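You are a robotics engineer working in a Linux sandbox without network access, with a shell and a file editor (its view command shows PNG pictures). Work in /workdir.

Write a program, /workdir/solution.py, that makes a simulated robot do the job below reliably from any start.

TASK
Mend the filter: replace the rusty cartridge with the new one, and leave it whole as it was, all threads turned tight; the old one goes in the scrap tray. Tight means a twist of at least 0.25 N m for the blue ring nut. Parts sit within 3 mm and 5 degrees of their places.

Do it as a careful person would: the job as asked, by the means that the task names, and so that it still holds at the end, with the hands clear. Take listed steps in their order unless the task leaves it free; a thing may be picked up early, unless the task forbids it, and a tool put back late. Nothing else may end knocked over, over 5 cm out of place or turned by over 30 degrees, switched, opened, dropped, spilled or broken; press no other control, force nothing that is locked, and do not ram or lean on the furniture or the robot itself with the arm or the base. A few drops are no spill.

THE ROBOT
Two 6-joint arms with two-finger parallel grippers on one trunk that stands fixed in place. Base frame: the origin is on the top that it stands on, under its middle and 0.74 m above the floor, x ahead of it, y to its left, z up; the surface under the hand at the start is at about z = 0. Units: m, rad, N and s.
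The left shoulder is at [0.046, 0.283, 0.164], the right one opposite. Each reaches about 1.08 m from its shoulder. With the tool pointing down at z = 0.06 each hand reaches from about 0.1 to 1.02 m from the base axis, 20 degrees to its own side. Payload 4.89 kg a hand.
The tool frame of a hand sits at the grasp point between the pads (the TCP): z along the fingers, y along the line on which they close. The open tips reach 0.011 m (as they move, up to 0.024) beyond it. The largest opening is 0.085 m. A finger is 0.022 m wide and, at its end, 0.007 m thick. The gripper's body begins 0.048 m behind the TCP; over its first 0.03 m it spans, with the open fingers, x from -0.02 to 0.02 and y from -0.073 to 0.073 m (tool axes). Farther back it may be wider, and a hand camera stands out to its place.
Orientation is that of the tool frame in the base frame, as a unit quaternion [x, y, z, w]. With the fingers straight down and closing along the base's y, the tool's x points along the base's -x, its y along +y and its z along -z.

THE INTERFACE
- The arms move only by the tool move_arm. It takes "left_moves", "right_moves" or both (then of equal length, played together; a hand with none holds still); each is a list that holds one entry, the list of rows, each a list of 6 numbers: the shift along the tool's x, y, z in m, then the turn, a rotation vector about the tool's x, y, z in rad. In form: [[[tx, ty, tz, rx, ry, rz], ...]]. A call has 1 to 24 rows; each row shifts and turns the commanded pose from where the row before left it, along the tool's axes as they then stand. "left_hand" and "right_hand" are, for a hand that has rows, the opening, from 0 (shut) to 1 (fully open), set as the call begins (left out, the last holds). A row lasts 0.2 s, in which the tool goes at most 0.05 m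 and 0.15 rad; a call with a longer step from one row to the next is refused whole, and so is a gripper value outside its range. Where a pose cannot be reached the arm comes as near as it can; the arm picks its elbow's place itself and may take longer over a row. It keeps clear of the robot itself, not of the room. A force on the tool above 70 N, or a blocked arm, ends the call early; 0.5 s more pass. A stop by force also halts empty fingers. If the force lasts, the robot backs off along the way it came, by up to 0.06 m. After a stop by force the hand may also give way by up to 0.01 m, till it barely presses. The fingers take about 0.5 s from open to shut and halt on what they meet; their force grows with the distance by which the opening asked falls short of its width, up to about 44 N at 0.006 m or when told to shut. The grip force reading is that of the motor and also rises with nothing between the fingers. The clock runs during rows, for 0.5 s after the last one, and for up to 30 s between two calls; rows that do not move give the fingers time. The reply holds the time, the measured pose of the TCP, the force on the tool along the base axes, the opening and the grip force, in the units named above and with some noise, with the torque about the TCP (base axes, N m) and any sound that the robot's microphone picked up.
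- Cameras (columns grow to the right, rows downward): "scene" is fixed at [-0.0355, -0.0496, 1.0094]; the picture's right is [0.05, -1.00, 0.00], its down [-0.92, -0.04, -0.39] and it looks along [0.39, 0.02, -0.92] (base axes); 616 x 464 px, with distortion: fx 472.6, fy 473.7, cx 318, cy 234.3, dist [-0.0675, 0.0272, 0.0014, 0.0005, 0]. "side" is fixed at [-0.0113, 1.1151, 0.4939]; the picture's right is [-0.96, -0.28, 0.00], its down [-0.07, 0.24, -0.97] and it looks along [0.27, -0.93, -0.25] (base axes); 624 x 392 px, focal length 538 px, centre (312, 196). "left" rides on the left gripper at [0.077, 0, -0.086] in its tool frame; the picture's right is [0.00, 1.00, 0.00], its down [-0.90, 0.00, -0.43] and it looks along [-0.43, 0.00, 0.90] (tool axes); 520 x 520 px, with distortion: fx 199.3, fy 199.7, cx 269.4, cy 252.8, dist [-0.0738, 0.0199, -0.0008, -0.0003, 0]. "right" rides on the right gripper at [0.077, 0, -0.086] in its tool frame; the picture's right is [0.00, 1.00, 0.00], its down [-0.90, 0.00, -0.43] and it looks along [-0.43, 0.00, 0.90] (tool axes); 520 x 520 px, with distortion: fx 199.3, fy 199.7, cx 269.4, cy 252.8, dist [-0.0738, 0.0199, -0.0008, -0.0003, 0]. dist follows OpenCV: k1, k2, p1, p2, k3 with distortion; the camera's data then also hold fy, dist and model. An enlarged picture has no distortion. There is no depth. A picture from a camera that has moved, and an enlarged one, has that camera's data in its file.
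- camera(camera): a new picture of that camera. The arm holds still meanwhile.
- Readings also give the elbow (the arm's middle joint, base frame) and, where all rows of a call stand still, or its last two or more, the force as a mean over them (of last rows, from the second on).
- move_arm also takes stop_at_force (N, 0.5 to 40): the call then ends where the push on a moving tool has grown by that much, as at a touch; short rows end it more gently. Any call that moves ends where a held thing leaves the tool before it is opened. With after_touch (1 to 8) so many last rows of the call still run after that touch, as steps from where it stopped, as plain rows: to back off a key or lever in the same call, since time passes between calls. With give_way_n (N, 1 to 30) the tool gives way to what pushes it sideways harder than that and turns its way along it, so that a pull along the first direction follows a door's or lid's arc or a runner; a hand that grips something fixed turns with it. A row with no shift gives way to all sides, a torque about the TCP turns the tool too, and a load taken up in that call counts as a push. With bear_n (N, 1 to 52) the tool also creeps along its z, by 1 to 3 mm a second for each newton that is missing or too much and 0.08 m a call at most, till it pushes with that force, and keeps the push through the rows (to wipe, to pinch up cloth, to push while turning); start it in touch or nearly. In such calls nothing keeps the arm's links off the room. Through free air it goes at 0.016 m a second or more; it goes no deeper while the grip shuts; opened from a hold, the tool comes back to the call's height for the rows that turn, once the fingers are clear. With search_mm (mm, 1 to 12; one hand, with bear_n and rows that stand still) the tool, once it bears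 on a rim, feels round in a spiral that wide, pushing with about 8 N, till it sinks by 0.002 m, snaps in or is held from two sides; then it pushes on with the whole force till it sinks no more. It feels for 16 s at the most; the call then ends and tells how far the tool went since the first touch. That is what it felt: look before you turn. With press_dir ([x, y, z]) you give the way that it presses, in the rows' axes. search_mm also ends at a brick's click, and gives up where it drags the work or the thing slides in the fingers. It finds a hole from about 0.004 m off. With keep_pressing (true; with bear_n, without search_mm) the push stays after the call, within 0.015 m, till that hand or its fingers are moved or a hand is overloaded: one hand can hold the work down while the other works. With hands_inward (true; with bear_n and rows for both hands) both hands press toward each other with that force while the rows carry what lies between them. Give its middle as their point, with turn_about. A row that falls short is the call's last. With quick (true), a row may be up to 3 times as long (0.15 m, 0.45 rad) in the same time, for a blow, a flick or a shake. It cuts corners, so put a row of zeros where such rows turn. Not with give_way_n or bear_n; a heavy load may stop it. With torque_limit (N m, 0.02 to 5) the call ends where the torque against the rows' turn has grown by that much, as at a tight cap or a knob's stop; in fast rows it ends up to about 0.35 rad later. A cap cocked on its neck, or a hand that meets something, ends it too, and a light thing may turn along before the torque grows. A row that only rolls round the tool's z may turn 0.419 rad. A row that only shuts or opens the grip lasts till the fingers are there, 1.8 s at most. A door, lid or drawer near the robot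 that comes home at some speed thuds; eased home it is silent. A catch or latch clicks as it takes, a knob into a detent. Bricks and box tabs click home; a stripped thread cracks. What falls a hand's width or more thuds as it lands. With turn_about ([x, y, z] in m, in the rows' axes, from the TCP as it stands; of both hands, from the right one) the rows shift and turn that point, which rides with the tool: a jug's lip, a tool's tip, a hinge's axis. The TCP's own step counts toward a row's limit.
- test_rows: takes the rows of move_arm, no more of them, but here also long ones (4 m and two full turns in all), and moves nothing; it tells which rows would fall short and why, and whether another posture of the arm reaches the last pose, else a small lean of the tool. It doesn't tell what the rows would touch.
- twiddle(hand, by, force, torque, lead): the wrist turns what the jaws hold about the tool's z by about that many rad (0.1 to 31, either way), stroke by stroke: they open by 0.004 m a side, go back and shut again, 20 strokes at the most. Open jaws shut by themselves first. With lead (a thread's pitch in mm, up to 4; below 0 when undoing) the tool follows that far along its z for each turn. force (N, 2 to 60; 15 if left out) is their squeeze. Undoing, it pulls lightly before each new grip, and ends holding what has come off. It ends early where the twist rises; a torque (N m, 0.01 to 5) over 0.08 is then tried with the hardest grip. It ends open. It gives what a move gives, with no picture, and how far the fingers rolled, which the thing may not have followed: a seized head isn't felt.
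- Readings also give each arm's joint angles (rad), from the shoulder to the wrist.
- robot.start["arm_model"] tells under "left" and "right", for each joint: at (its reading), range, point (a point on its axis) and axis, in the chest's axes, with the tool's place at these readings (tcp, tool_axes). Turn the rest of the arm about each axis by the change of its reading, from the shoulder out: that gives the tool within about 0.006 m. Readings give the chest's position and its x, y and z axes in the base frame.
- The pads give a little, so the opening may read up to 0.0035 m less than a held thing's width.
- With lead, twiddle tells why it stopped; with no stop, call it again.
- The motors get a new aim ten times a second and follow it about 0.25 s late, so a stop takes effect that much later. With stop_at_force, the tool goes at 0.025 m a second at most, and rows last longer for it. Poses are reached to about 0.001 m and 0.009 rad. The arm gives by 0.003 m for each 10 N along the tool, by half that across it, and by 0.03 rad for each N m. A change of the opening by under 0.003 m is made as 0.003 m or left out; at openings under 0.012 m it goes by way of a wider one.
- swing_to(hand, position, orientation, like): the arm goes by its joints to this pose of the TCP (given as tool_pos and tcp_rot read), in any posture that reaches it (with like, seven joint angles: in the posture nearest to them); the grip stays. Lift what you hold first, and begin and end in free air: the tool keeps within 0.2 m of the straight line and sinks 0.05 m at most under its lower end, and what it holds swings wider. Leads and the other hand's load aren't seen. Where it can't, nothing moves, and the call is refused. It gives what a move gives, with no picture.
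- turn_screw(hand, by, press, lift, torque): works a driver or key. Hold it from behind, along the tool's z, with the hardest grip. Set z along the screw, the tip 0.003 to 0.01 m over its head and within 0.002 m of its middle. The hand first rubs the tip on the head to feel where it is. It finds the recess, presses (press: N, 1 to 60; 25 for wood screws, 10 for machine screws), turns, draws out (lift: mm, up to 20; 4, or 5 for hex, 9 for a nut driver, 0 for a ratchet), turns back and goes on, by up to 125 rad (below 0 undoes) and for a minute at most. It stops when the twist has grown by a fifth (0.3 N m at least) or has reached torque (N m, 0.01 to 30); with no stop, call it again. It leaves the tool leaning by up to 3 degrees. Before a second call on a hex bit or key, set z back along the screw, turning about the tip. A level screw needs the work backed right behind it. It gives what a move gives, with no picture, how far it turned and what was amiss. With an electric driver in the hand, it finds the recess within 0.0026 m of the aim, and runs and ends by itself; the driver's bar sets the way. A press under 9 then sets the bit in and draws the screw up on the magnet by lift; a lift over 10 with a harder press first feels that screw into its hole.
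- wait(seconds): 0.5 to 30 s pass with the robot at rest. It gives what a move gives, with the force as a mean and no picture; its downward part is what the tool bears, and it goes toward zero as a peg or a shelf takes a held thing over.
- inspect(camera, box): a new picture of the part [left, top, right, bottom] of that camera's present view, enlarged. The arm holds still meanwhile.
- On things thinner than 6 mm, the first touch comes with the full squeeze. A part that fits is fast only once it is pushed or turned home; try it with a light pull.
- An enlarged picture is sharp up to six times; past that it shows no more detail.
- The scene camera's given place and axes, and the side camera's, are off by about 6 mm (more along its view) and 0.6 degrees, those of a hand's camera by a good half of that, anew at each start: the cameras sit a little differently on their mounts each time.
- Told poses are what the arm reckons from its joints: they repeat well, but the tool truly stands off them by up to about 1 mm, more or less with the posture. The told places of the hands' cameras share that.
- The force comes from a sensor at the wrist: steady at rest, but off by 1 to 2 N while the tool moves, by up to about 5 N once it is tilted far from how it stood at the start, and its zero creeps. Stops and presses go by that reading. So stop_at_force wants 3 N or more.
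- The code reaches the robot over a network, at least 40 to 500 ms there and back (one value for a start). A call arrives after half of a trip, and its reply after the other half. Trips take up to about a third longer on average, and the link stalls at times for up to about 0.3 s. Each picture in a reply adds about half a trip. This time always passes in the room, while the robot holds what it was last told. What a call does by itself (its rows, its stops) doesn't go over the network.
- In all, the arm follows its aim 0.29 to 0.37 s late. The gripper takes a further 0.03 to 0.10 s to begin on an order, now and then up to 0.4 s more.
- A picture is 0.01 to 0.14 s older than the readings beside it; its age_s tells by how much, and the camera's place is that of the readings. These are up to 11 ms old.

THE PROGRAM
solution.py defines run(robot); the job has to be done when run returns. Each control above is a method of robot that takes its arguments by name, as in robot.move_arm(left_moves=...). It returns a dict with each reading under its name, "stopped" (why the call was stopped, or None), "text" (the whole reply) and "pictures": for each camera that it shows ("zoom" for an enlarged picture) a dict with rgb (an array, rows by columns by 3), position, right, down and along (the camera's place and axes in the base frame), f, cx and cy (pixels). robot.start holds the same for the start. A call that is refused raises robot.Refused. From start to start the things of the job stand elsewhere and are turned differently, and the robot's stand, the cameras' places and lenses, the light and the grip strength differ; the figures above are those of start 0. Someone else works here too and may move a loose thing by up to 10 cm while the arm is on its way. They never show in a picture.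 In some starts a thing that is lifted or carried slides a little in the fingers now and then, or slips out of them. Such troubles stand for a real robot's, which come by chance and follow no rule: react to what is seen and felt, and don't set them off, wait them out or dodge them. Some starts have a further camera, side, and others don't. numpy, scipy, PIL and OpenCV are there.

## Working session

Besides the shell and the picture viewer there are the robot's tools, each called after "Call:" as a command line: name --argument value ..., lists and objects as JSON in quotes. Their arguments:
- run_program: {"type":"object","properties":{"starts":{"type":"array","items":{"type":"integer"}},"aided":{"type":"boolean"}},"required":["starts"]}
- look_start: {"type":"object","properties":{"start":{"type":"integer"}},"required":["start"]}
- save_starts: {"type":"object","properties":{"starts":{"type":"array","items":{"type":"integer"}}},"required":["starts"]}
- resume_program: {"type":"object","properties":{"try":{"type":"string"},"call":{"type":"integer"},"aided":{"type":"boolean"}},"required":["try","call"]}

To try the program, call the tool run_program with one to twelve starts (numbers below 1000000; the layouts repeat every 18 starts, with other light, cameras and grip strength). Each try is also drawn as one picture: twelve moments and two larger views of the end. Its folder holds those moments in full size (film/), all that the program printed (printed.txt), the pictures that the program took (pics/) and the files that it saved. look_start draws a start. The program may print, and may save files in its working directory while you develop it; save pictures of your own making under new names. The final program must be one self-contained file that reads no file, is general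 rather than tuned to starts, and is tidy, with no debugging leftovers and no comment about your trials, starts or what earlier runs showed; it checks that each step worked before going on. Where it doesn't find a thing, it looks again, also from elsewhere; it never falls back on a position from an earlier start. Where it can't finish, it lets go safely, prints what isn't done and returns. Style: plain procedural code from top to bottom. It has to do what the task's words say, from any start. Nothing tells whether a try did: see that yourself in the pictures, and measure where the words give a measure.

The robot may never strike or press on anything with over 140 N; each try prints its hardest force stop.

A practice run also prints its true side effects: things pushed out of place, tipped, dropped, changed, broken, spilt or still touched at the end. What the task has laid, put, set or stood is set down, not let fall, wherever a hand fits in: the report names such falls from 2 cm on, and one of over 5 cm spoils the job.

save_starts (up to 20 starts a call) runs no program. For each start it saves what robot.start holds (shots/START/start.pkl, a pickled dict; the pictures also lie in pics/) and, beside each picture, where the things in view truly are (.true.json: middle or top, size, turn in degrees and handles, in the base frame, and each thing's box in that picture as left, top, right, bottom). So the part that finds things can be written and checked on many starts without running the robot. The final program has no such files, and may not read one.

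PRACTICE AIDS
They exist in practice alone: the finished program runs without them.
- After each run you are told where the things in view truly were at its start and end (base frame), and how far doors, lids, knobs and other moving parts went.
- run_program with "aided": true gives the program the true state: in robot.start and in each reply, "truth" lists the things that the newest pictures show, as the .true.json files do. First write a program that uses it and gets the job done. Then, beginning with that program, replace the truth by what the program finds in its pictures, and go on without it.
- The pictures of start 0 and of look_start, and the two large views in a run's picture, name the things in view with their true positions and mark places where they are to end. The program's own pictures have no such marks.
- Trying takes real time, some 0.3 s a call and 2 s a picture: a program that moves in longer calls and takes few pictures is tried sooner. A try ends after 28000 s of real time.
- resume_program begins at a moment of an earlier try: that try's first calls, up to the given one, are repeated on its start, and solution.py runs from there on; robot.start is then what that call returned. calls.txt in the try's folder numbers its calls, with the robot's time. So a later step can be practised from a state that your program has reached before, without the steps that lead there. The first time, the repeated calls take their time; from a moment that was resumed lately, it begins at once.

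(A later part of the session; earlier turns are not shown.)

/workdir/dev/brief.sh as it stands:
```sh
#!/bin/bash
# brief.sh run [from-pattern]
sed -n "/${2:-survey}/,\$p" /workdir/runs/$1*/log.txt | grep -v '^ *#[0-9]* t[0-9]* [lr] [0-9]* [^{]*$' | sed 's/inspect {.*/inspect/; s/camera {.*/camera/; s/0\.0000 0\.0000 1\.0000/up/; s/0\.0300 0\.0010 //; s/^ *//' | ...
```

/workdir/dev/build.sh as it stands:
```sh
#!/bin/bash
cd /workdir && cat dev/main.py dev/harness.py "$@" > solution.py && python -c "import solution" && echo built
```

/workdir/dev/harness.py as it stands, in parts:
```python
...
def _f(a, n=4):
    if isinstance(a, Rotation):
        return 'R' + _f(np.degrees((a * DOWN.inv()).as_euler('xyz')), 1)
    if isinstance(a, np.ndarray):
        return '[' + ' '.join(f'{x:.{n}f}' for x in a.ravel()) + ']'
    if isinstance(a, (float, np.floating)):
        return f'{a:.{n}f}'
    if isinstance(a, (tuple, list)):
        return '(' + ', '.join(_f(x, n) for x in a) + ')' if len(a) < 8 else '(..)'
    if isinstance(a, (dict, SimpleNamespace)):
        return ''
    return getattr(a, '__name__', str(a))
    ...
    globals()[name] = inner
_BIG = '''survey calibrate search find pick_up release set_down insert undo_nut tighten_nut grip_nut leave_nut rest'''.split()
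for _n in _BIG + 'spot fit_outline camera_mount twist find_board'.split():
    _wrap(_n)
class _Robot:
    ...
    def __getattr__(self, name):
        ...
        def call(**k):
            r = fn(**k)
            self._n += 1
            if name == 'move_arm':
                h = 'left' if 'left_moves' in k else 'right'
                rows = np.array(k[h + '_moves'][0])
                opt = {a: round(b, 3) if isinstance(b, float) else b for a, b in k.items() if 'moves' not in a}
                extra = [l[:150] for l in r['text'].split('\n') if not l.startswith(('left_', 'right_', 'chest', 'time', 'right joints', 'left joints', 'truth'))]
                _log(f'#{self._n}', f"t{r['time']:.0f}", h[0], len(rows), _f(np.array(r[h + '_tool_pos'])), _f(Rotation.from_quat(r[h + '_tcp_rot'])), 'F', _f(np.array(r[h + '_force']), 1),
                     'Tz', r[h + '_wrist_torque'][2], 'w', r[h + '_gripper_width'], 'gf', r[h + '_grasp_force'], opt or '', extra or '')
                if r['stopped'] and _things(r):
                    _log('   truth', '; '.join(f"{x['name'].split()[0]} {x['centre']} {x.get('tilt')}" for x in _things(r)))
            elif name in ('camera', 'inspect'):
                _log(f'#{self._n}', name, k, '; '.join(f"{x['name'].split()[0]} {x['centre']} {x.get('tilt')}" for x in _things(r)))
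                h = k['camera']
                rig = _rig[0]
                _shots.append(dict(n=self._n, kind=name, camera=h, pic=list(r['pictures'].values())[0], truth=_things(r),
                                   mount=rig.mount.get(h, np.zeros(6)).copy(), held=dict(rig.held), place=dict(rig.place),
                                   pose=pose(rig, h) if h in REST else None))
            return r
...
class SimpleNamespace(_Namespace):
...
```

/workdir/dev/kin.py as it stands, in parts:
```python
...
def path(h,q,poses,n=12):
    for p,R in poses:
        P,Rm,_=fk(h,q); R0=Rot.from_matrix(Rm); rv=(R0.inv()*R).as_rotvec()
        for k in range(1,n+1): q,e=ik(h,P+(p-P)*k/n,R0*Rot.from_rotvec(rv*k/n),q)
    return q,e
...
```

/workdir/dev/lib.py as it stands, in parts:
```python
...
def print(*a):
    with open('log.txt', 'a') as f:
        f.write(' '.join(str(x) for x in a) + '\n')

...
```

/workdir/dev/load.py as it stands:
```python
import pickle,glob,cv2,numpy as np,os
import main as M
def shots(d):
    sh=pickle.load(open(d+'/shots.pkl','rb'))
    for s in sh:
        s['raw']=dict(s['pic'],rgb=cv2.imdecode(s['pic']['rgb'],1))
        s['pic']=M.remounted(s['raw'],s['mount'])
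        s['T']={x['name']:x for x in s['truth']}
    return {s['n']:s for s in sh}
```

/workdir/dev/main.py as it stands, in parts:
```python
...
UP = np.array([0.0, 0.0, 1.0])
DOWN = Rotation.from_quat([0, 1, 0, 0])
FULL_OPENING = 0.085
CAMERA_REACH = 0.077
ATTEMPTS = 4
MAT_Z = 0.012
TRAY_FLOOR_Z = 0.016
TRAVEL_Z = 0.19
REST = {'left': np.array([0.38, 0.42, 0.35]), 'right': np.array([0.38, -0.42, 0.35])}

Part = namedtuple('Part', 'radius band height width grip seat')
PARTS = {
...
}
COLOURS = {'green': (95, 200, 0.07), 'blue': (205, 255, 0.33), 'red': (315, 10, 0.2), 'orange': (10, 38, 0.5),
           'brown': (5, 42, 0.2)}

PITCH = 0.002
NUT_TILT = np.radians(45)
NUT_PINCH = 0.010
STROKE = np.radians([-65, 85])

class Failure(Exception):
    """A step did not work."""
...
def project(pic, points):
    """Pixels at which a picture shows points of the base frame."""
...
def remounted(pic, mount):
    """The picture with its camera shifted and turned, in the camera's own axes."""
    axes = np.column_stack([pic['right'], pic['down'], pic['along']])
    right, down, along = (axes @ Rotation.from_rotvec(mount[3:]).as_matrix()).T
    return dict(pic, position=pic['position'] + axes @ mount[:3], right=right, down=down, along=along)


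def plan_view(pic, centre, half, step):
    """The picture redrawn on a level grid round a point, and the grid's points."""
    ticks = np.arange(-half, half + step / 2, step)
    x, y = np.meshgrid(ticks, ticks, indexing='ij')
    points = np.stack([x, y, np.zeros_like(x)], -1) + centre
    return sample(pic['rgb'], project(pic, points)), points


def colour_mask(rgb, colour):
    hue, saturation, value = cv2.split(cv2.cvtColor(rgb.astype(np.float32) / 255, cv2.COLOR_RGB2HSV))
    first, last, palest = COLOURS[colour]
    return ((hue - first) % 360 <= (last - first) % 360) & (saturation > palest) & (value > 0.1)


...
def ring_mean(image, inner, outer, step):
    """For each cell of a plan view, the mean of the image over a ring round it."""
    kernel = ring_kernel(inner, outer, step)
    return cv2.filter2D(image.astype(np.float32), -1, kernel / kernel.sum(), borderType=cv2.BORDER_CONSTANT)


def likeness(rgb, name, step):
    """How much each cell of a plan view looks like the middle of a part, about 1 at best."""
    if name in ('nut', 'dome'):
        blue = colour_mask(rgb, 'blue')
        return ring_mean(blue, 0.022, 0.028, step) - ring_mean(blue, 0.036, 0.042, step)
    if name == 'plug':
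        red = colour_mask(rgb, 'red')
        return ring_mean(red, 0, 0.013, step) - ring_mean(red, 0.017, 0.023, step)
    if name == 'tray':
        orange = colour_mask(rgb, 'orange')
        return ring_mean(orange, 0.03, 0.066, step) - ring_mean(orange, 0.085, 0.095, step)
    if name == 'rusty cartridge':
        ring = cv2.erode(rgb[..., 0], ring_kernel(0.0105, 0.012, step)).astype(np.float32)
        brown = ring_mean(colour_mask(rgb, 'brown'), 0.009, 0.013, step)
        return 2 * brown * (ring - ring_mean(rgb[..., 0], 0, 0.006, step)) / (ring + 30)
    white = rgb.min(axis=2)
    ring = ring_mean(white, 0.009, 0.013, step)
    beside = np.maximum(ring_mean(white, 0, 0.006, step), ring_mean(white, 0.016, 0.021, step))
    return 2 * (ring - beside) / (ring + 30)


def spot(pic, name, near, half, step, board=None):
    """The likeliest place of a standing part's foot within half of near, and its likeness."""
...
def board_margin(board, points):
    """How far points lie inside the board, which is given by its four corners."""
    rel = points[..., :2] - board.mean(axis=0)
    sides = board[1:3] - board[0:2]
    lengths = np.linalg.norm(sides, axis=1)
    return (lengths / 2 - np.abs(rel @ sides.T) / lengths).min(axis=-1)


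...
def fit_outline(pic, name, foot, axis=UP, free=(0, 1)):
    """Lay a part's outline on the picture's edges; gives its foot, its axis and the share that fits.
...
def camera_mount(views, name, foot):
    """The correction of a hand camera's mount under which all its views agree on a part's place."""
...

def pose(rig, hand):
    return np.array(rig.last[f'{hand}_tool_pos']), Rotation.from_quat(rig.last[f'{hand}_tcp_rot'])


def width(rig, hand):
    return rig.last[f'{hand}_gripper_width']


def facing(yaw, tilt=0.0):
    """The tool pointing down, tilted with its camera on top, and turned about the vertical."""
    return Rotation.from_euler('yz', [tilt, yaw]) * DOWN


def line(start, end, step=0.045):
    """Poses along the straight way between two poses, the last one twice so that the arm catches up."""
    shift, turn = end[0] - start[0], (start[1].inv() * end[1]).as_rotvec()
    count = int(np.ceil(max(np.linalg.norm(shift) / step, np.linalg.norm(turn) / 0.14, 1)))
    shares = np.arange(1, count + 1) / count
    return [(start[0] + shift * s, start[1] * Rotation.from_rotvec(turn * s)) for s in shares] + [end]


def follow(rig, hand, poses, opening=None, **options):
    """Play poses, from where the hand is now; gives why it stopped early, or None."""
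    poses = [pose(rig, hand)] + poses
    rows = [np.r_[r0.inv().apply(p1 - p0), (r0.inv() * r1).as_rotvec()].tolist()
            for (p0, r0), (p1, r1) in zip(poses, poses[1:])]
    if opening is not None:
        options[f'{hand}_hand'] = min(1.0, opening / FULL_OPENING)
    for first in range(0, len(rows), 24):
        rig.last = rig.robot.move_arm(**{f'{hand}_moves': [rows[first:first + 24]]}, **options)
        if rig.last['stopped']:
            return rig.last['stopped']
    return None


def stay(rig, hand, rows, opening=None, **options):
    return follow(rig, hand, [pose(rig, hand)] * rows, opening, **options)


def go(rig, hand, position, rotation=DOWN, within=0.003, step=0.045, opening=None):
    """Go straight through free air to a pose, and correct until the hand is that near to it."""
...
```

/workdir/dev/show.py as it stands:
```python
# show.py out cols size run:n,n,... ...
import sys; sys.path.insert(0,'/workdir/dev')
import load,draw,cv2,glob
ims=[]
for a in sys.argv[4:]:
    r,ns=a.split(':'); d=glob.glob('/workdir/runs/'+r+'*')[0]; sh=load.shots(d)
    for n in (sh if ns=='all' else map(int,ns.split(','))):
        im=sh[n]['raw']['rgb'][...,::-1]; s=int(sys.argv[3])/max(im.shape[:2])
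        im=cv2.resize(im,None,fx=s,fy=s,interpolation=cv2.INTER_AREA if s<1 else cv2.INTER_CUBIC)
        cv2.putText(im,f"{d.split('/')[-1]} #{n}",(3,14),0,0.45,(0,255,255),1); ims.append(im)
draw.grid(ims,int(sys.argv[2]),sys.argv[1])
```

```bash
cd /workdir && python - <<'E'
s=open('dev/main.py').read()
s=s[:s.index("# Moves")]
a=s.index("Part = namedtuple"); b=s.index("COLOURS =")
s=s[:a]+'''# Heights count from a part's foot. band is the cylinder whose outline is measured, grip the TCP's
# height on the part, and seat the foot's height on the filter. The dome goes by the nut that hangs on it.
Part = namedtuple('Part', 'radius band height width grip seat')
PARTS = {
    'spigot': Part(0.0072, (0.0, 0.018), 0.019, None, None, 0.053),
    'rusty cartridge': Part(0.014, (0.0, 0.066), 0.066, 0.028, 0.057, 0.053),
    'new cartridge': Part(0.014, (0.0, 0.066), 0.066, 0.028, 0.057, 0.053),
    'plug': Part(0.014, (0.007, 0.010), 0.024, 0.014, 0.036, 0.112),
    'dome': Part(0.029, (0.0, 0.021), 0.091, 0.040, 0.063, 0.056),
    'nut': Part(0.029, (0.0, 0.021), 0.097, 0.058, 0.015, 0.048),
    'tray': Part(0.075, (0.0, 0.018), 0.030, None, None, None),
}
PARKING = {'dome': (0.13, -0.12), 'plug': (0.14, 0.035), 'rusty cartridge': (0.0, -0.14), 'new cartridge': (0.0, 0.15)}
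'''+s[b:]
s=s.replace("'brown': (5, 42, 0.2)}","'brown': (5, 42, 0.2), 'brass': (25, 100, 0.25)}")
s=s.replace("""    if name == 'tray':
""","""    if name == 'spigot':
        brass = colour_mask(rgb, 'brass')
        return ring_mean(brass, 0.012, 0.018, step) - ring_mean(brass, 0, 0.007, step)
    if name == 'tray':
""")
s=s.replace("STROKE = np.radians([-65, 85])","THREAD_TURNS = 4.0\nSTROKE = np.radians([-65, 85])\nTWIST = 0.5")
s+='''# Moves

def pose(rig, hand):
    return np.array(rig.last[f'{hand}_tool_pos']), Rotation.from_quat(rig.last[f'{hand}_tcp_rot'])


def width(rig, hand):
    return rig.last[f'{hand}_gripper_width']


def facing(yaw, tilt=0.0):
    """The tool pointing down, tilted with its camera on top, and turned about the vertical."""
    return Rotation.from_euler('yz', [tilt, yaw]) * DOWN


def line(start, end, step=0.045):
    """Poses along the straight way between two poses, the last one twice so that the arm catches up."""
    shift, turn = end[0] - start[0], (start[1].inv() * end[1]).as_rotvec()
    count = int(np.ceil(max(np.linalg.norm(shift) / step, np.linalg.norm(turn) / 0.14, 1)))
    shares = np.arange(1, count + 1) / count
    return [(start[0] + shift * s, start[1] * Rotation.from_rotvec(turn * s)) for s in shares] + [end]


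def follow(rig, hand, poses, opening=None, **options):
    """Play poses, from where the hand is now; gives why it stopped early, or None."""
    poses = [pose(rig, hand)] + poses
    rows = [np.r_[r0.inv().apply(p1 - p0), (r0.inv() * r1).as_rotvec()].tolist()
            for (p0, r0), (p1, r1) in zip(poses, poses[1:])]
    if opening is not None:
        options[f'{hand}_hand'] = min(1.0, opening / FULL_OPENING)
    for first in range(0, len(rows), 24):
        rig.last = rig.robot.move_arm(**{f'{hand}_moves': [rows[first:first + 24]]}, **options)
        if rig.held and width(rig, hand) < PARTS[rig.held].width - 0.003:
            name, rig.held = rig.held, None
            raise Failure(f'the {name} slipped out of the fingers')
        if rig.last['stopped']:
            return rig.last['stopped']
    return None


def stay(rig, hand, rows, opening=None, **options):
    return follow(rig, hand, [pose(rig, hand)] * rows, opening, **options)


def go(rig, hand, position, rotation=DOWN, within=0.004, step=0.045, opening=None):
    """Go straight through free air to a pose, and correct until the hand is that near to it."""
    for _ in range(ATTEMPTS):
        stopped = follow(rig, hand, line(pose(rig, hand), (position, rotation), step), opening)
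        if stopped:
            raise Failure(f'the {hand} hand was stopped: {stopped}')
        miss = np.linalg.norm(pose(rig, hand)[0] - position)
        if miss < within:
            return
    if miss > 0.005:
        raise Failure(f'the {hand} hand cannot reach {np.round(position, 3)}')


def travel(rig, hand, position, rotation=DOWN, over=TRAVEL_Z, step=0.045, **options):
    """Rise to at least the height over, cross, and sink to a pose."""
    here, turned = pose(rig, hand)
    if np.linalg.norm(here[:2] - position[:2]) > 0.015 or (turned.inv() * rotation).magnitude() > 0.1:
        height = max(here[2], position[2], over)
        if height > here[2] + 0.005:
            go(rig, hand, np.r_[here[:2], height], turned, 0.01, step)
        if height > position[2] + 0.005:
            go(rig, hand, np.r_[position[:2], height], rotation, 0.01, step)
    go(rig, hand, position, rotation, step=step, **options)


def feel(rig, hand, position, force=4):
    """Go slowly to a place, and tell whether something was touched on the way."""
    here, rotation = pose(rig, hand)
    return bool(follow(rig, hand, line((here, rotation), (position, rotation), 0.004), stop_at_force=force))


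def rest(rig, hand):
    if np.linalg.norm(pose(rig, hand)[0] - REST[hand]) > 0.03:
        travel(rig, hand, REST[hand], within=0.02)


# Looking

def look(rig, hand, point, radius):
    """An enlarged picture of the surroundings of a point, from the hand's camera."""
    start = rig.robot.start
    first = remounted(start['pictures'][hand], rig.mount[hand])
    position, rotation = pose(rig, hand)
    back = Rotation.from_quat(start[f'{hand}_tcp_rot']) * rotation.inv()
    point = back.apply(point - position) + start[f'{hand}_tool_pos']
    middle = project(first, point)
    half = radius * first['f'] / ((point - first['position']) @ first['along'])
    box = np.clip(np.r_[middle - half, middle + half], 0, np.tile(first['rgb'].shape[1::-1], 2))
    reply = rig.robot.inspect(camera=hand, box=[int(edge) for edge in box])
    return remounted(reply['pictures']['zoom'], rig.mount[hand])


def picture(rig, camera):
    return remounted(rig.robot.camera(camera=camera)['pictures'][camera], rig.mount.get(camera, np.zeros(6)))


def measure(rig, hand, name, near, free=(0, 1)):
    """The foot of a part that stands within about 3 cm of near, or None if it is not there; and the picture."""
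    part = PARTS[name]
    pic = look(rig, hand, near + part.band[1] * UP, part.radius + 0.035)
    foot, score = spot(pic, name, near, 0.03, 0.001)
    foot, _, share = fit_outline(pic, name, foot, free=free)
    return (foot if score > 0.4 and share > 0.55 else None), pic


def find_board(pic):
    """The corners of the green work board."""
    rgb, points = plan_view(pic, np.array([0.35, 0.0, MAT_Z]), 0.6, 0.004)
    green = cv2.morphologyEx(colour_mask(rgb, 'green').astype(np.uint8), cv2.MORPH_OPEN, np.ones((3, 3)))
    count, labels, stats, _ = cv2.connectedComponentsWithStats(green)
    largest = labels == 1 + np.argmax(stats[1:, cv2.CC_STAT_AREA])
    return cv2.boxPoints(cv2.minAreaRect(points[largest][:, :2].astype(np.float32)))


def sight(rig, pic, name):
    """Note where on the board a wide picture shows a standing part; tells whether it does."""
    level = np.r_[rig.board.mean(axis=0), rig.place[name][2]]
    foot, score = spot(pic, name, level, 0.4, 0.002, rig.board)
    if score > 0.45:
        rig.place[name] = foot
    return score > 0.45


def search(rig, hand, name):
    """Look over the board from several places for a part that is not where it was."""
    for shift in ((0.0, 0.0), (0.08, 0.0)):
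        travel(rig, hand, np.r_[rig.place[name][:2] + shift, 0.30])
        if sight(rig, picture(rig, hand), name):
            return
    raise Failure(f'the {name} was not found')


def find(rig, hand, name):
    """Bring the hand over a standing part, and give the part's foot as measured from there."""
    for _ in range(2 * ATTEMPTS):
        near = rig.place[name]
        travel(rig, hand, near + (PARTS[name].height + 0.05) * UP)
        foot, _ = measure(rig, hand, name, near)
        if foot is None:
            search(rig, hand, name)
            continue
        rig.place[name] = foot
        if np.linalg.norm(foot - near) < 0.008:
            return foot
    raise Failure(f'the {name} could not be measured')


def seat(axis, name):
    """Where a part's foot belongs on the filter whose axis passes through a point."""
    return np.r_[axis[:2], PARTS[name].seat]


def find_filter(rig, hand, top):
    """Measure the filter's axis by the part that is seen on top of it."""
    rig.place[top] = seat(rig.axis, top)
    rig.axis = find(rig, hand, top)


def survey(rig):
    """Find the board and the things on it in the scene camera's picture."""
    for hand in REST:
        rest(rig, hand)
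    pic = picture(rig, 'scene')
    rig.board = find_board(pic)
    for name, level in (('nut', PARTS['nut'].seat), ('new cartridge', MAT_Z), ('tray', MAT_Z)):
        rig.place[name] = np.r_[rig.board.mean(axis=0), level]
        if not sight(rig, pic, name):
            raise Failure(f'the {name} was not found')
    rig.axis = rig.place.pop('nut')
    for name in ('rusty cartridge', 'plug', 'dome'):
        rig.place[name] = seat(rig.axis, name)


def calibrate(rig, hand):
    """Correct the hand camera's mount by looking at the plug from several sides."""
    foot, views = seat(rig.axis, 'plug'), []
    rig.mount[hand] = np.zeros(6)
    for yaw, lead, height in ((0, CAMERA_REACH, 0.20), (-90, 0, 0.185), (0, 0, 0.185), (90, 0, 0.185), (0, 0, 0.24)):
        rotation = facing(np.radians(yaw))
        travel(rig, hand, np.r_[foot[:2], height] - rotation.apply([lead, 0, 0]), rotation, over=0.0)
        stay(rig, hand, 1)
        seen, pic = measure(rig, hand, 'plug', foot, free=(0, 1, 2))
        if seen is None:
            raise Failure('the plug was not seen')
        views.append((pic, seen))
        foot = seat(views[0][1], 'plug')
    rig.mount[hand], rig.axis, error = camera_mount(views, 'plug', foot)


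# Handling parts

def free_spot(rig, name):
    """The place on the board nearest to a part's parking place where the hand has room."""
    ticks = np.arange(-0.15, 0.151, 0.005)
    shifts = np.stack(np.meshgrid(ticks, ticks), -1).reshape(-1, 2)
    spots = rig.axis[:2] + PARKING[name] + shifts
    lack = np.maximum(0.06 - board_margin(rig.board, spots), 0)
    others = [(rig.axis, 0.14)] + [(foot, PARTS[other].radius + 0.085) for other, foot in rig.place.items() if other != name]
    for foot, room in others:
        lack += np.maximum(room - np.linalg.norm(spots - foot[:2], axis=1), 0)
    return np.r_[spots[np.argmin(np.linalg.norm(shifts, axis=1) + 20 * lack)], MAT_Z]


def pick_up(rig, hand, name):
    """Grip a standing part from above and lift it a little; tells whether it came off."""
    part = PARTS[name]
    foot = find(rig, hand, name)
    go(rig, hand, foot + (part.height + 0.035) * UP, within=0.001, opening=part.width + 0.025)
    if feel(rig, hand, foot + part.grip * UP, 6):
        raise Failure(f'the fingers met something beside the {name}')
    if np.linalg.norm(pose(rig, hand)[0] - foot - part.grip * UP) > 0.001:
        go(rig, hand, foot + part.grip * UP, within=0.001)
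    stay(rig, hand, 4, part.width - 0.006)
    if abs(width(rig, hand) - part.width) > 0.003:
        raise Failure(f'the {name} was not gripped')
    position, rotation = pose(rig, hand)
    rig.held, rig.grasp = name, rotation.inv().apply(foot - position) * (1, 0, 1)
    if feel(rig, hand, position + 0.015 * UP, 6):
        feel(rig, hand, position)
        release(rig, hand)
        return False
    look(rig, hand, pose(rig, hand)[0] - (part.grip - part.height / 2) * UP, 0.055)
    return True


def carry(rig, hand, foot, clearance):
    """Carry the held part to that height over a place, clear of whatever stands near the way."""
    part = PARTS[rig.held]
    here = pose(rig, hand)[0]
    way = np.linspace(here[:2], foot[:2], 30)
    tops = [place[2] + PARTS[name].height for name, place in rig.place.items()
            if name != rig.held and np.linalg.norm(way - place[:2], axis=1).min() < PARTS[name].radius + 0.06]
    height = max(tops + [foot[2] + clearance - 0.025]) + 0.025 + part.grip
    travel(rig, hand, foot + clearance * UP - DOWN.apply(rig.grasp), over=height, step=0.025, within=0.0008)
    look(rig, hand, pose(rig, hand)[0] - (part.grip - part.height / 2) * UP, 0.055)


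def lower(rig, hand, foot):
    """Lower the held part toward a place until it touches; gives how far it stays short of it."""
    target = foot - DOWN.apply(rig.grasp)
    feel(rig, hand, np.r_[pose(rig, hand)[0][:2], target[2] - 0.006])
    return pose(rig, hand)[0][2] - target[2]


def release(rig, hand):
    name, rig.held = rig.held, None
    part = PARTS[name]
    position, rotation = pose(rig, hand)
    stay(rig, hand, 3, part.width + 0.02)
    go(rig, hand, position + (part.height - part.grip + 0.05) * UP, rotation, step=0.02)


def set_down(rig, hand, foot):
    """Stand the held part at a place and see that it stands there."""
    name = rig.held
    carry(rig, hand, foot, 0.04 if foot[2] == TRAY_FLOOR_Z else 0.025)
    if lower(rig, hand, foot) > 0.015:
        raise Failure(f'something is in the way of the {name}')
    rig.place[name] = foot
    release(rig, hand)
    find(rig, hand, name)


def insert(rig, hand, below):
    """Put the held part into its place on the filter, on top of the part below, and see that it sits there."""
    name = rig.held
    foot = seat(rig.axis, name)
    carry(rig, hand, foot, PARTS[below].seat + PARTS[below].height - foot[2] + 0.025)
    for _ in range(3):
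        if lower(rig, hand, foot) < 0.002:
            break
        stay(rig, hand, 4, bear_n=8, search_mm=4)
        if pose(rig, hand)[0][2] < (foot - DOWN.apply(rig.grasp))[2] + 0.002:
            break
    else:
        raise Failure(f'the {name} does not go into its place')
    rig.place[name] = foot
    release(rig, hand)
    if np.linalg.norm(find(rig, hand, name) - foot) > 0.0035:
        raise Failure(f'the {name} does not sit in its place')


# The ring nut

def nut_yaw(rig):
    closing = pose(rig, 'right')[1].apply([0, 1, 0])
    return np.arctan2(-closing[0], closing[1])


def nut_pose(rig, yaw, turns):
    """The hand's pose for gripping the nut when that is undone by so many turns."""
    rotation = facing(yaw, NUT_TILT)
    height = PARTS['nut'].grip + PITCH * np.clip(turns, 0, THREAD_TURNS)
    return seat(rig.axis, 'nut') + height * UP - rotation.apply([0, 0, NUT_PINCH]), rotation


def swing(rig, yaw, rise=0.0, step=0.14, **options):
    """Swing the hand about the filter's axis to a yaw; gives why it stopped early, or None."""
    position, rotation = pose(rig, 'right')
    angle = yaw - nut_yaw(rig)
    count = int(np.ceil(abs(angle) / step))
    poses = []
    for share in np.arange(1, count + 1) / count:
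        turn = Rotation.from_rotvec(angle * share * UP)
        poses.append((rig.axis + turn.apply(position - rig.axis) + rise * share * UP, turn * rotation))
    return follow(rig, 'right', poses + poses[-1:], **options)


def reach_nut(rig, yaw, turns):
    position, rotation = nut_pose(rig, yaw, turns)
    go(rig, 'right', np.r_[position[:2], TRAVEL_Z], rotation, within=0.003, opening=0.075)
    go(rig, 'right', position + 0.02 * UP, rotation, step=0.025, within=0.002)
    if feel(rig, 'right', position, 6):
        raise Failure('the fingers met something beside the ring nut')


def grip_nut(rig, yaw, turns):
    if abs(yaw - nut_yaw(rig)) > 0.1:
        swing(rig, yaw)
    go(rig, 'right', *nut_pose(rig, yaw, turns), within=0.001, step=0.02)
    stay(rig, 'right', 3, 0.0)
    if abs(width(rig, 'right') - PARTS['nut'].width) > 0.004:
        raise Failure('the ring nut was not gripped')


def open_at_nut(rig):
    stay(rig, 'right', 2, 0.075)


def twist(rig):
    """The torque that the hand feels about the filter's axis, with the sensor's offset in it."""
    rig.last = rig.robot.wait(seconds=0.5)
    return rig.last['right_wrist_torque'][2]


def undo_nut(rig, done, turns):
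    """Undo the nut, which is already undone by done turns, by some more."""
    find_filter(rig, 'right', 'plug')
    reach_nut(rig, STROKE[0], done)
    per_stroke = (STROKE[1] - STROKE[0]) / (2 * np.pi)
    for undone in np.arange(done, done + turns, per_stroke):
        grip_nut(rig, STROKE[0], undone)
        stopped = swing(rig, STROKE[1], PITCH * np.clip(THREAD_TURNS - undone, 0, per_stroke))
        open_at_nut(rig)
        if stopped:
            raise Failure(f'the ring nut does not turn: {stopped}')
    travel(rig, 'right', np.r_[rig.axis[:2], TRAVEL_Z + 0.01])


def holds_twist(rig, turns):
    """Turn the nut on in small steps, and tell whether it takes the wanted twist."""
    swing(rig, STROKE[1])
    slack = twist(rig)
    grip_nut(rig, STROKE[1], turns)
    for _ in range(12):
        swing(rig, nut_yaw(rig) - 0.03)
        taken = twist(rig)
        if abs(taken - slack) > TWIST:
            break
    open_at_nut(rig)
    return abs(taken - twist(rig)) > 0.8 * TWIST


def do_up_nut(rig):
    """Screw the nut on until it is tight; gives the turns that this took."""
    find_filter(rig, 'right', 'plug')
    reach_nut(rig, STROKE[1], THREAD_TURNS)
    per_stroke = (STROKE[1] - STROKE[0]) / (2 * np.pi)
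    turns = 0.0
    while turns < THREAD_TURNS + 3:
        grip_nut(rig, STROKE[1], THREAD_TURNS - turns)
        step = 0.14 if turns < THREAD_TURNS - 1 else 0.06
        stopped = swing(rig, STROKE[0], -PITCH * per_stroke - 0.0005, step, torque_limit=0.4)
        open_at_nut(rig)
        turns += max((STROKE[1] - nut_yaw(rig)) / (2 * np.pi), 0.1)
        if stopped and holds_twist(rig, THREAD_TURNS - turns):
            travel(rig, 'right', np.r_[rig.axis[:2], TRAVEL_Z + 0.01])
            return turns
    raise Failure('the ring nut does not get tight')


# The job

def prepare(rig):
    survey(rig)
    calibrate(rig, 'left')
    rest(rig, 'left')
    calibrate(rig, 'right')


def unscrew(rig):
    undo_nut(rig, 0.0, THREAD_TURNS + 0.1)


def remove_dome(rig):
    pic = picture(rig, 'right')
    for name in ('tray', 'new cartridge'):
        sight(rig, pic, name)
    if not pick_up(rig, 'right', 'dome'):
        undo_nut(rig, THREAD_TURNS, 0.8)
        raise Failure('the ring nut still holds the dome')
    set_down(rig, 'right', free_spot(rig, 'dome'))


def remove_plug(rig):
    if not pick_up(rig, 'right', 'plug'):
        raise Failure('the plug does not come off')
    set_down(rig, 'right', free_spot(rig, 'plug'))


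def scrap_cartridge(rig):
    if not pick_up(rig, 'right', 'rusty cartridge'):
        raise Failure('the rusty cartridge does not come off')
    for _ in range(ATTEMPTS):
        tray = rig.place['tray']
        carry(rig, 'right', tray, 0.075)
        if not sight(rig, picture(rig, 'right'), 'tray'):
            raise Failure('the tray was not found')
        if np.linalg.norm(rig.place['tray'] - tray) < 0.02:
            break
    set_down(rig, 'right', np.r_[rig.place['tray'][:2], TRAY_FLOOR_Z])


def fit_part(rig, hand, name, below):
    rest(rig, 'left' if hand == 'right' else 'right')
    find_filter(rig, hand, below)
    if not pick_up(rig, hand, name):
        raise Failure(f'the {name} cannot be lifted')
    insert(rig, hand, below)


def screw_tight(rig):
    do_up_nut(rig)
    find_filter(rig, 'right', 'plug')
    measure(rig, 'right', 'nut', seat(rig.axis, 'nut'))


def let_go(rig):
    """Put down whatever is held, and lift the hands clear."""
    for hand in REST:
        if np.linalg.norm(pose(rig, hand)[0] - REST[hand]) > 0.03:
            picture(rig, hand)
            if rig.held:
                set_down(rig, hand, free_spot(rig, rig.held))
            position, rotation = pose(rig, hand)
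            stay(rig, hand, 2, width(rig, hand) + 0.015)
            go(rig, hand, np.r_[position[:2], max(position[2], TRAVEL_Z)], rotation, step=0.025)
            picture(rig, hand)
            picture(rig, 'scene')


STEPS = (
    ('find the parts', prepare, ()),
    ('undo the ring nut', unscrew, ()),
    ('take off the dome', remove_dome, ()),
    ('take off the plug', remove_plug, ()),
    ('put the rusty cartridge in the tray', scrap_cartridge, ()),
    ('fit the new cartridge', fit_part, ('left', 'new cartridge', 'spigot')),
    ('fit the plug', fit_part, ('right', 'plug', 'new cartridge')),
    ('fit the dome', fit_part, ('right', 'dome', 'plug')),
    ('screw the ring nut tight', screw_tight, ()),
)


def run(robot):
    rig = SimpleNamespace(robot=robot, last=robot.start, mount={hand: np.zeros(6) for hand in REST},
                          board=None, axis=None, place={}, held=None, grasp=None)
    for number, (_, step, arguments) in enumerate(STEPS):
        for _ in range(ATTEMPTS):
            try:
                step(rig, *arguments)
                break
            except Failure as error:
                print(f'{error}')
                let_go(rig)
        else:
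            print('Not done: ' + '; '.join(text for text, _, _ in STEPS[number:]))
            break
    for hand in REST:
        rest(rig, hand)
'''
open('dev/main.py','w').write(s)
h=open('dev/harness.py').read()
h=h.replace("held=dict(rig.held)","held=rig.held, grasp=rig.grasp, axis=rig.axis, board=rig.board")
h=h.replace("survey calibrate search find pick_up release set_down insert undo_nut tighten_nut grip_nut leave_nut rest","survey calibrate search find pick_up release set_down insert undo_nut do_up_nut holds_twist let_go prepare unscrew remove_dome remove_plug scrap_cartridge fit_part screw_tight")
h=h.replace("'spot fit_outline camera_mount twist find_board'","'spot fit_outline camera_mount twist find_board lower free_spot'")
h=h.replace("""    if isinstance(a, np.ndarray):
""","""    if isinstance(a, np.ndarray) and a.ndim > 1:
        return ''
    if isinstance(a, np.ndarray):
""")
h=h.replace("if len(a) < 8 else","if len(a) < 5 else")
open('dev/harness.py','w').write(h)
E
dev/build.sh && cat > dev/t6.py <<'E'
import sys; sys.path.insert(0,'/workdir/dev')
import load,numpy as np,main as M
for d in ('017_start22','017_start23'):
    sh=load.shots('/workdir/runs/'+d)
    for s in [s for n,s in sh.items() if s['camera']=='left' and n>100][:2]:
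        t=np.r_[s['T']['brass filter head']['centre'][:2],0.053]
        f,sc=M.spot(s['pic'],'spigot',t,0.03,0.001); g,_,q=M.fit_outline(s['pic'],'spigot',f)
        print((f-t)*1e3,sc,(g-t)*1e3,q)
E
python dev/t6.py
```

```text
built
[-1.2000000e+00 -2.0000000e-01 -6.9388939e-15] 1.0 [ 8.08728331e-01 -4.42041649e-02 -6.93889390e-15] 0.7735849056603774
[-2.0000000e-01  8.0000000e-01 -6.9388939e-15] 1.0 [-3.62920308e-01  4.64472614e-01 -6.93889390e-15] 0.6777777777777778
[-2.0000000e-01 -2.0000000e-01 -6.9388939e-15] 1.0 [ 1.09177184e+00 -3.35848404e-02 -6.93889390e-15] 0.8679245283018868
[ 8.0000000e-01 -1.2000000e+00 -6.9388939e-15] 1.0 [ 2.92299132e-01 -7.46890377e-01 -6.93889390e-15] 0.7
```

```bash
cd /workdir && cat > dev/t6.py <<'E'
import sys; sys.path.insert(0,'/workdir/dev')
import load,numpy as np,main as M
np.set_printoptions(precision=2,suppress=True,linewidth=200)
S=[[s for n,s in load.shots('/workdir/runs/'+d).items() if s['camera']=='left' and n>100][:2] for d in ('017_start22','017_start23')]
for r in (0.007,0.0075):
  for band in ((0,0.018),(0,0.019),(0.002,0.019),(0.002,0.021)):
    M.PARTS['spigot']=M.PARTS['spigot']._replace(radius=r,band=band)
    out=[]
    for ss in S:
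      for s in ss:
        t=np.r_[s['T']['brass filter head']['centre'][:2],0.053]
        f,sc=M.spot(s['pic'],'spigot',t,0.03,0.001); g,_,q=M.fit_outline(s['pic'],'spigot',f)
        out.append(f'{(g-t)[:2]*1e3} {q:.2f}')
    print(r,band,*out)
E
python dev/t6.py
```

```text
0.007 (0, 0.018) [ 0.9  -0.49] 0.66 [-0.67  0.42] 0.79 [ 1.36 -1.14] 0.62 [ 0.7  -1.62] 0.84
0.007 (0, 0.019) [ 0.58 -0.3 ] 0.71 [-0.59  0.44] 0.77 [ 0.95 -0.88] 0.74 [ 0.17 -1.05] 0.77
0.007 (0.002, 0.019) [-0.42 -0.29] 0.57 [-0.59  0.44] 0.77 [ 0.15 -1.  ] 0.56 [ 0.17 -1.05] 0.77
0.007 (0.002, 0.021) [-0.4   0.06] 0.84 [-0.35  0.47] 0.70 [-0.06 -0.5 ] 0.98 [ 0.22 -0.74] 0.71
0.0075 (0, 0.018) [0.85 0.34] 1.00 [0.23 0.52] 1.00 [ 1.19 -0.34] 1.00 [ 0.89 -0.7 ] 1.00
0.0075 (0, 0.019) [0.57 0.36] 1.00 [0.31 0.53] 1.00 [ 0.92 -0.35] 1.00 [ 0.93 -0.69] 1.00
0.0075 (0.002, 0.019) [0.15 0.37] 1.00 [0.31 0.53] 1.00 [ 0.49 -0.35] 1.00 [ 0.93 -0.69] 1.00
0.0075 (0.002, 0.021) [-0.4   0.38] 1.00 [0.41 0.55] 1.00 [-0.08 -0.36] 1.00 [ 0.99 -0.69] 1.00
```

```bash
cd /workdir && sed -i "s/'spigot': Part(0.0072, (0.0, 0.018)/'spigot': Part(0.0075, (0.001, 0.019)/" dev/main.py && dev/build.sh
```

```text
built
```

Call:
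run_program --starts '[101,102,103,104,105,106]'

```text
start 101: the program ran to its end; ended at 549 s after 299 calls; force stops 0; side effects: none; picture: runs/018_start101/film.png
truly, at the start (base frame, m): new cartridge middle [0.245, 0.198, 0.045], turned 157.0 degrees; red end plug middle [0.3, 0.005, 0.124], turned -90.0 degrees; clear filter dome middle [0.3, 0.005, 0.1], turned -90.0 degrees; blue ring nut middle [0.3, 0.005, 0.058], turned -90.0 degrees; rusty cartridge middle [0.3, 0.005, 0.086], turned -90.0 degrees; scrap tray top [0.305, -0.22, 0.016], turned -90.0 degrees; water filter leaflet middle [0.622, 0.005, 0.133], turned -90.0 degrees
truly, at the end (base frame, m): new cartridge middle [0.299, 0.004, 0.086], turned 157.0 degrees; red end plug middle [0.299, 0.004, 0.124], turned -90.0 degrees; clear filter dome middle [0.299, 0.004, 0.1], turned -92.0 degrees; blue ring nut middle [0.299, 0.004, 0.058], turned 51.0 degrees; rusty cartridge middle [0.312, -0.221, 0.049], turned -89.0 degrees; scrap tray top [0.305, -0.22, 0.016], turned -90.0 degrees; scrap tray middle [0.305, -0.22, 0.027], turned -90.0 degrees

start 102: the program ran to its end; ended at 648 s after 312 calls; force stops 0; side effects: none; picture: runs/018_start102/film.png
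truly, at the start (base frame, m): new cartridge middle [0.263, 0.178, 0.045], turned -99.0 degrees; red end plug middle [0.3, 0.005, 0.124], turned -90.0 degrees; clear filter dome middle [0.3, 0.005, 0.1], turned -90.0 degrees; blue ring nut middle [0.3, 0.005, 0.058], turned -90.0 degrees; rusty cartridge middle [0.3, 0.005, 0.086], turned -90.0 degrees; scrap tray top [0.305, -0.22, 0.016], turned -90.0 degrees; water filter leaflet middle [0.628, -0.012, 0.133], turned -89.0 degrees; scrap tray middle [0.305, -0.22, 0.027], turned -90.0 degrees
truly, at the end (base frame, m): new cartridge middle [0.301, 0.004, 0.086], turned -101.0 degrees; red end plug middle [0.301, 0.004, 0.124], turned -90.0 degrees; clear filter dome middle [0.301, 0.004, 0.1], turned -89.0 degrees; blue ring nut middle [0.3, 0.005, 0.058], turned 37.0 degrees; rusty cartridge middle [0.315, -0.222, 0.049], turned -89.0 degrees; scrap tray top [0.305, -0.22, 0.016], turned -90.0 degrees; scrap tray middle [0.305, -0.22, 0.027], turned -90.0 degrees

start 103: the program ran to its end; ended at 573 s after 308 calls; force stops 0; side effects: none; picture: runs/018_start103/film.png
truly, at the start (base frame, m): new cartridge middle [0.248, 0.223, 0.045], turned -148.0 degrees; red end plug middle [0.25, -0.045, 0.124], turned -90.0 degrees; clear filter dome middle [0.25, -0.045, 0.1], turned -90.0 degrees; blue ring nut middle [0.25, -0.045, 0.058], turned -90.0 degrees; rusty cartridge middle [0.25, -0.045, 0.086], turned -90.0 degrees; scrap tray top [0.255, -0.27, 0.016], turned -90.0 degrees; water filter leaflet middle [0.581, -0.01, 0.133], turned -90.0 degrees; scrap tray middle [0.255, -0.27, 0.027], turned -90.0 degrees; water filter work board middle [0.3, -0.045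, 0.011], turned -90.0 degrees
truly, at the end (base frame, m): new cartridge middle [0.25, -0.044, 0.086], turned -149.0 degrees; red end plug middle [0.25, -0.045, 0.124], turned -91.0 degrees; clear filter dome middle [0.251, -0.045, 0.1], turned -92.0 degrees; blue ring nut middle [0.25, -0.045, 0.058], turned 44.0 degrees; rusty cartridge middle [0.263, -0.269, 0.049], turned -89.0 degrees; scrap tray top [0.255, -0.27, 0.016], turned -90.0 degrees; scrap tray middle [0.255, -0.27, 0.027], turned -90.0 degrees
truly, parts that move: boot dryer key slides from 0 (shut) to 4 (open) mm: -0 at the start, -0 to -0 on the way, -0 at the end

start 104: the program ran to its end; ended at 598 s after 301 calls; force stops 0; side effects: none; picture: runs/018_start104/film.png
truly, at the start (base frame, m): new cartridge middle [0.249, 0.212, 0.045], turned 101.0 degrees; red end plug middle [0.3, 0.005, 0.124], turned -90.0 degrees; clear filter dome middle [0.3, 0.005, 0.1], turned -90.0 degrees; blue ring nut middle [0.3, 0.005, 0.058], turned -90.0 degrees; rusty cartridge middle [0.3, 0.005, 0.086], turned -90.0 degrees; scrap tray top [0.305, -0.22, 0.016], turned -90.0 degrees; water filter leaflet middle [0.628, 0.005, 0.133], turned -89.0 degrees; scrap tray middle [0.305, -0.22, 0.027], turned -90.0 degrees; water filter work board middle [0.35, 0.005, 0.011], turned -90.0 degrees; brass filter head middle [0.3, 0.005, 0.042], turned -90.0 degrees
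truly, at the end (base frame, m): new cartridge middle [0.3, 0.005, 0.086], turned 99.0 degrees; red end plug middle [0.299, 0.005, 0.124], turned -88.0 degrees; clear filter dome middle [0.3, 0.005, 0.1], turned -82.0 degrees; blue ring nut middle [0.3, 0.005, 0.058], turned 46.0 degrees; rusty cartridge middle [0.315, -0.221, 0.049], turned -88.0 degrees; scrap tray top [0.305, -0.22, 0.016], turned -90.0 degrees; scrap tray middle [0.305, -0.22, 0.027], turned -90.0 degrees

start 105: the program ran to its end; ended at 601 s after 305 calls; force stops 0; side effects: none; picture: runs/018_start105/film.png
truly, at the start (base frame, m): new cartridge middle [0.226, 0.263, 0.045], turned -131.0 degrees; red end plug middle [0.3, 0.005, 0.124], turned -90.0 degrees; clear filter dome middle [0.3, 0.005, 0.1], turned -90.0 degrees; blue ring nut middle [0.3, 0.005, 0.058], turned -90.0 degrees; rusty cartridge middle [0.3, 0.005, 0.086], turned -90.0 degrees; scrap tray top [0.305, -0.22, 0.016], turned -90.0 degrees; water filter leaflet middle [0.622, 0.005, 0.133], turned -90.0 degrees; scrap tray middle [0.305, -0.22, 0.027], turned -90.0 degrees; water filter work board middle [0.35, 0.005, 0.011], turned -90.0 degrees; brass filter head middle [0.3, 0.005, 0.042], turned -90.0 degrees
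truly, at the end (base frame, m): new cartridge middle [0.299, 0.005, 0.086], turned -134.0 degrees; red end plug middle [0.299, 0.005, 0.124], turned -91.0 degrees; clear filter dome middle [0.3, 0.005, 0.1], turned -91.0 degrees; blue ring nut middle [0.3, 0.005, 0.058], turned 49.0 degrees; rusty cartridge middle [0.313, -0.221, 0.049], turned -89.0 degrees; scrap tray top [0.305, -0.22, 0.016], turned -90.0 degrees; scrap tray middle [0.305, -0.22, 0.027], turned -90.0 degrees

start 106: the program ran to its end; ended at 598 s after 324 calls; force stops 0; side effects: none; picture: runs/018_start106/film.png
truly, at the start (base frame, m): new cartridge middle [0.242, 0.205, 0.045], turned 97.0 degrees; red end plug middle [0.25, 0.055, 0.124], turned -90.0 degrees; clear filter dome middle [0.25, 0.055, 0.1], turned -90.0 degrees; blue ring nut middle [0.25, 0.055, 0.058], turned -90.0 degrees; rusty cartridge middle [0.25, 0.055, 0.086], turned -90.0 degrees; scrap tray top [0.255, -0.17, 0.016], turned -90.0 degrees; water filter leaflet middle [0.574, 0.05, 0.133], turned -90.0 degrees; scrap tray middle [0.255, -0.17, 0.027], turned -90.0 degrees; water filter work board middle [0.3, 0.055, 0.011], turned -90.0 degrees; brass filter head middle [0.25, 0.055, 0.042], turned -90.0 degrees
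truly, at the end (base frame, m): new cartridge middle [0.25, 0.055, 0.086], turned 95.0 degrees; red end plug middle [0.249, 0.055, 0.124], turned -81.0 degrees; clear filter dome middle [0.25, 0.055, 0.1], turned -96.0 degrees; blue ring nut middle [0.25, 0.055, 0.058], turned 47.0 degrees; rusty cartridge middle [0.264, -0.17, 0.049], turned -84.0 degrees; scrap tray top [0.255, -0.17, 0.016], turned -90.0 degrees; scrap tray middle [0.255, -0.17, 0.027], turned -90.0 degrees
the plug slipped out of the fingers
```

```bash
cd /workdir && ls -la --time-style=full-iso runs/018*/log.txt | cut -c30-; for d in runs/018*; do echo $d; grep -h '!!' $d/log.txt | sed 's/^ *//' | cut -c1-160| uniq | head; grep -h '= lower\|holds_twist.*->\|do_up_nut.*->' $d/log.txt | sed 's/.*-> //' | tr '\n' ' '; echo; done
```

```text
6 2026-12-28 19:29:09.770941028 +0000 runs/018_start101/log.txt
6 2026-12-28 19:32:16.574947856 +0000 runs/018_start102/log.txt
2 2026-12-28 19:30:08.014943157 +0000 runs/018_start103/log.txt
4 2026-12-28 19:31:00.390945071 +0000 runs/018_start104/log.txt
3 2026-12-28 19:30:07.682943145 +0000 runs/018_start105/log.txt
6 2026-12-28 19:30:50.923993750 +0000 runs/018_start106/log.txt
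runs/018_start101
0.0020 -0.0002 -0.0001 -0.0003 0.0000 -0.0023 True 3.8501 
runs/018_start102
0.0019 -0.0002 0.0000 -0.0004 -0.0003 0.0624 True 3.8499 
runs/018_start103
0.0020 -0.0002 0.0003 0.0002 -0.0001 -0.0020 True 3.8488 
runs/018_start104
0.0017 -0.0000 -0.0006 -0.0002 -0.0003 -0.0020 True 3.8527 
runs/018_start105
0.0019 0.0002 0.0003 0.0000 -0.0001 -0.0021 True 3.8481 
runs/018_start106
!! insert Failure('the plug slipped out of the fingers')
0.0019 -0.0002 0.0000 -0.0001 0.0000 -0.0020 True 3.8517 
```

```bash
cd /workdir && grep -n -B22 -A32 '!! insert' runs/018_start106/log.txt | sed 's/^[0-9]*[-:] *//; s/inspect {.*/inspect/' | grep -v 'spot\|fit_outline' | cut -c1-230; for d in runs/018*; do echo $d $(sed -n '/> holds_twist/,$p' $d/log.txt | grep '= twist' | sed 's/.*-> //' | tr '\n' ' '); done; for d in runs/018*; do grep -h '= spot new cartridge' $d/log.txt | head -3 | sed 's/.*-> //' | tr '\n' ' '; grep -c '> search' $d/log.txt; done
```

```text
#188 inspect
= find right new cartridge -> [0.2501 0.0538 0.0530]
> pick_up right plug
> find right plug
#189 t340 r 2 [0.2505 0.0564 0.1902] R[0.3 -0.1 -0.1] F [-0.4 0.2 0.3] Tz -0.02 w 0.0479 gf 0.0  
#190 t342 r 5 [0.3848 0.0941 0.1897] R[-0.3 0.0 0.3] F [-0.2 -0.2 0.3] Tz 0.0 w 0.0479 gf 0.0  
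#191 t344 r 4 [0.3852 0.0951 0.0859] R[0.2 0.0 -0.1] F [-0.4 0.3 0.5] Tz 0.0 w 0.0479 gf 0.0  
#192 inspect
= find right plug -> [0.3851 0.0944 0.0120]
#193 t345 r 2 [0.3853 0.0943 0.0711] R[0.2 0.0 -0.1] F [0.0 0.6 0.6] Tz 0.01 w 0.0388 gf 0.0 {'right_hand': 0.459} 
#194 t347 r 7 [0.3857 0.0946 0.0480] R[0.2 0.0 -0.1] F [-0.3 0.1 0.0] Tz 0.01 w 0.0388 gf 0.0 {'stop_at_force': 6} 
#195 t349 r 4 [0.3856 0.0945 0.0481] R[0.2 0.0 -0.1] F [-0.2 0.8 0.3] Tz 0.02 w 0.0139 gf 20.1 {'right_hand': 0.094} 
#196 t351 r 5 [0.3856 0.0940 0.0627] R[0.2 0.0 -0.1] F [-0.9 0.5 0.1] Tz -0.01 w 0.0139 gf 19.7 {'stop_at_force': 6} 
#197 inspect
= pick_up right plug -> True
> insert right new cartridge
#198 t353 r 6 [0.3851 0.0943 0.1801] R[0.2 0.0 -0.1] F [0.0 0.2 0.0] Tz -0.01 w 0.0139 gf 20.2  
#199 t354 r 7 [0.2859 0.0647 0.1808] R[0.0 -0.5 -0.1] F [0.4 0.4 0.8] Tz -0.01 w 0.0068 gf 0.0  ['heard: thud', 'stopped in row 5 (right hand): the held thing left the tool; the commanded pose is now the measured one']
!! insert Failure('the plug slipped out of the fingers')
> let_go 
#200 camera {'camera': 'right'} 
#201 t356 r 2 [0.2858 0.0646 0.1808] R[-0.1 -0.5 -0.1] F [0.7 -0.1 0.5] Tz -0.02 w 0.0219 gf 0.1 {'right_hand': 0.256} 
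#202 t358 r 2 [0.2857 0.0645 0.1897] R[-0.1 -0.5 -0.1] F [0.4 0.3 -0.4] Tz -0.01 w 0.0219 gf 0.0  
#203 camera {'camera': 'right'} 
#204 camera {'camera': 'scene'} 
> find right new cartridge
#205 t359 r 2 [0.2507 0.0538 0.1900] R[0.3 0.3 -0.1] F [0.3 0.4 0.6] Tz -0.02 w 0.0219 gf 0.1  
#206 t360 r 2 [0.2497 0.0538 0.1694] R[-0.2 -0.2 -0.2] F [-0.5 0.5 0.2] Tz 0.01 w 0.0219 gf 0.1  
#207 inspect
= find right new cartridge -> [0.2499 0.0543 0.0530]
> pick_up right plug
> find right plug
#208 t362 r 2 [0.2500 0.0540 0.1898] R[-0.1 -0.2 -0.2] F [-0.3 0.1 -0.2] Tz -0.01 w 0.0219 gf 0.0  
#209 t364 r 5 [0.3848 0.0947 0.1901] R[-0.1 -0.3 0.5] F [-0.2 -0.1 0.1] Tz 0.0 w 0.0219 gf 0.1  
#210 t365 r 4 [0.3842 0.0949 0.0858] R[0.2 0.3 -0.1] F [0.0 0.1 0.3] Tz 0.01 w 0.0219 gf 0.1  
#211 inspect
> search right plug
#212 t367 r 6 [0.3851 0.0949 0.3001] R[-0.1 -0.0 -0.1] F [0.0 0.9 0.0] Tz -0.01 w 0.0219 gf 0.0  
#213 camera {'camera': 'right'} 
#214 t369 r 3 [0.3203 0.0746 0.3000] R[-0.1 -0.0 -0.1] F [0.1 0.5 0.3] Tz -0.01 w 0.0219 gf 0.1  
#215 t371 r 6 [0.3206 0.0751 0.0858] R[0.2 -0.1 0.3] F [-0.5 0.7 -0.2] Tz 0.01 w 0.0219 gf 0.0  
#216 inspect
= find right plug -> [0.3215 0.0750 0.0120]
#217 t372 r 2 [0.3217 0.0751 0.0709] R[-0.3 0.2 -0.1] F [-0.4 0.2 0.5] Tz 0.0 w 0.0388 gf 0.1 {'right_hand': 0.459} 
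runs/018_start101 0.0700 0.5200 0.6200 0.0800
runs/018_start102 0.0000 0.2200 0.4600 0.5600 -0.0300
runs/018_start103 0.2000 0.5100 0.6100 0.6100 0.8000 0.2900
runs/018_start104 -0.1600 -0.1400 0.3100 0.2500 0.5100 -0.1500
runs/018_start105 -0.1800 0.1800 0.2900 -0.0300 0.4000 -0.2000
runs/018_start106 0.0000 0.3500 0.6000 0.0600
([0.2520 0.2040 0.0120], 0.7197) ([0.2420 0.1940 0.0120], 0.7216) ([0.2440 0.1980 0.0120], 0.7412) 0
([0.2766 0.1673 0.0120], 0.7580) ([0.2626 0.1753 0.0120], 0.6217) ([0.2616 0.1783 0.0120], 0.7594) 0
([0.2540 0.2320 0.0120], 0.7392) ([0.2480 0.2240 0.0120], 0.7765) ([0.2460 0.2240 0.0120], 0.7603) 0
([0.2520 0.2240 0.0120], 0.7931) ([0.2480 0.2120 0.0120], 0.7757) ([0.2470 0.2120 0.0120], 0.7589) 0
([0.2280 0.2620 0.0120], 0.7816) ([0.2260 0.2600 0.0120], 0.2506) ([0.2260 0.2620 0.0120], 0.7948) 0
([0.2322 0.2109 0.0120], 0.7587) ([0.2422 0.2029 0.0120], 0.6956) ([0.2412 0.2059 0.0120], 0.8204) 1
```

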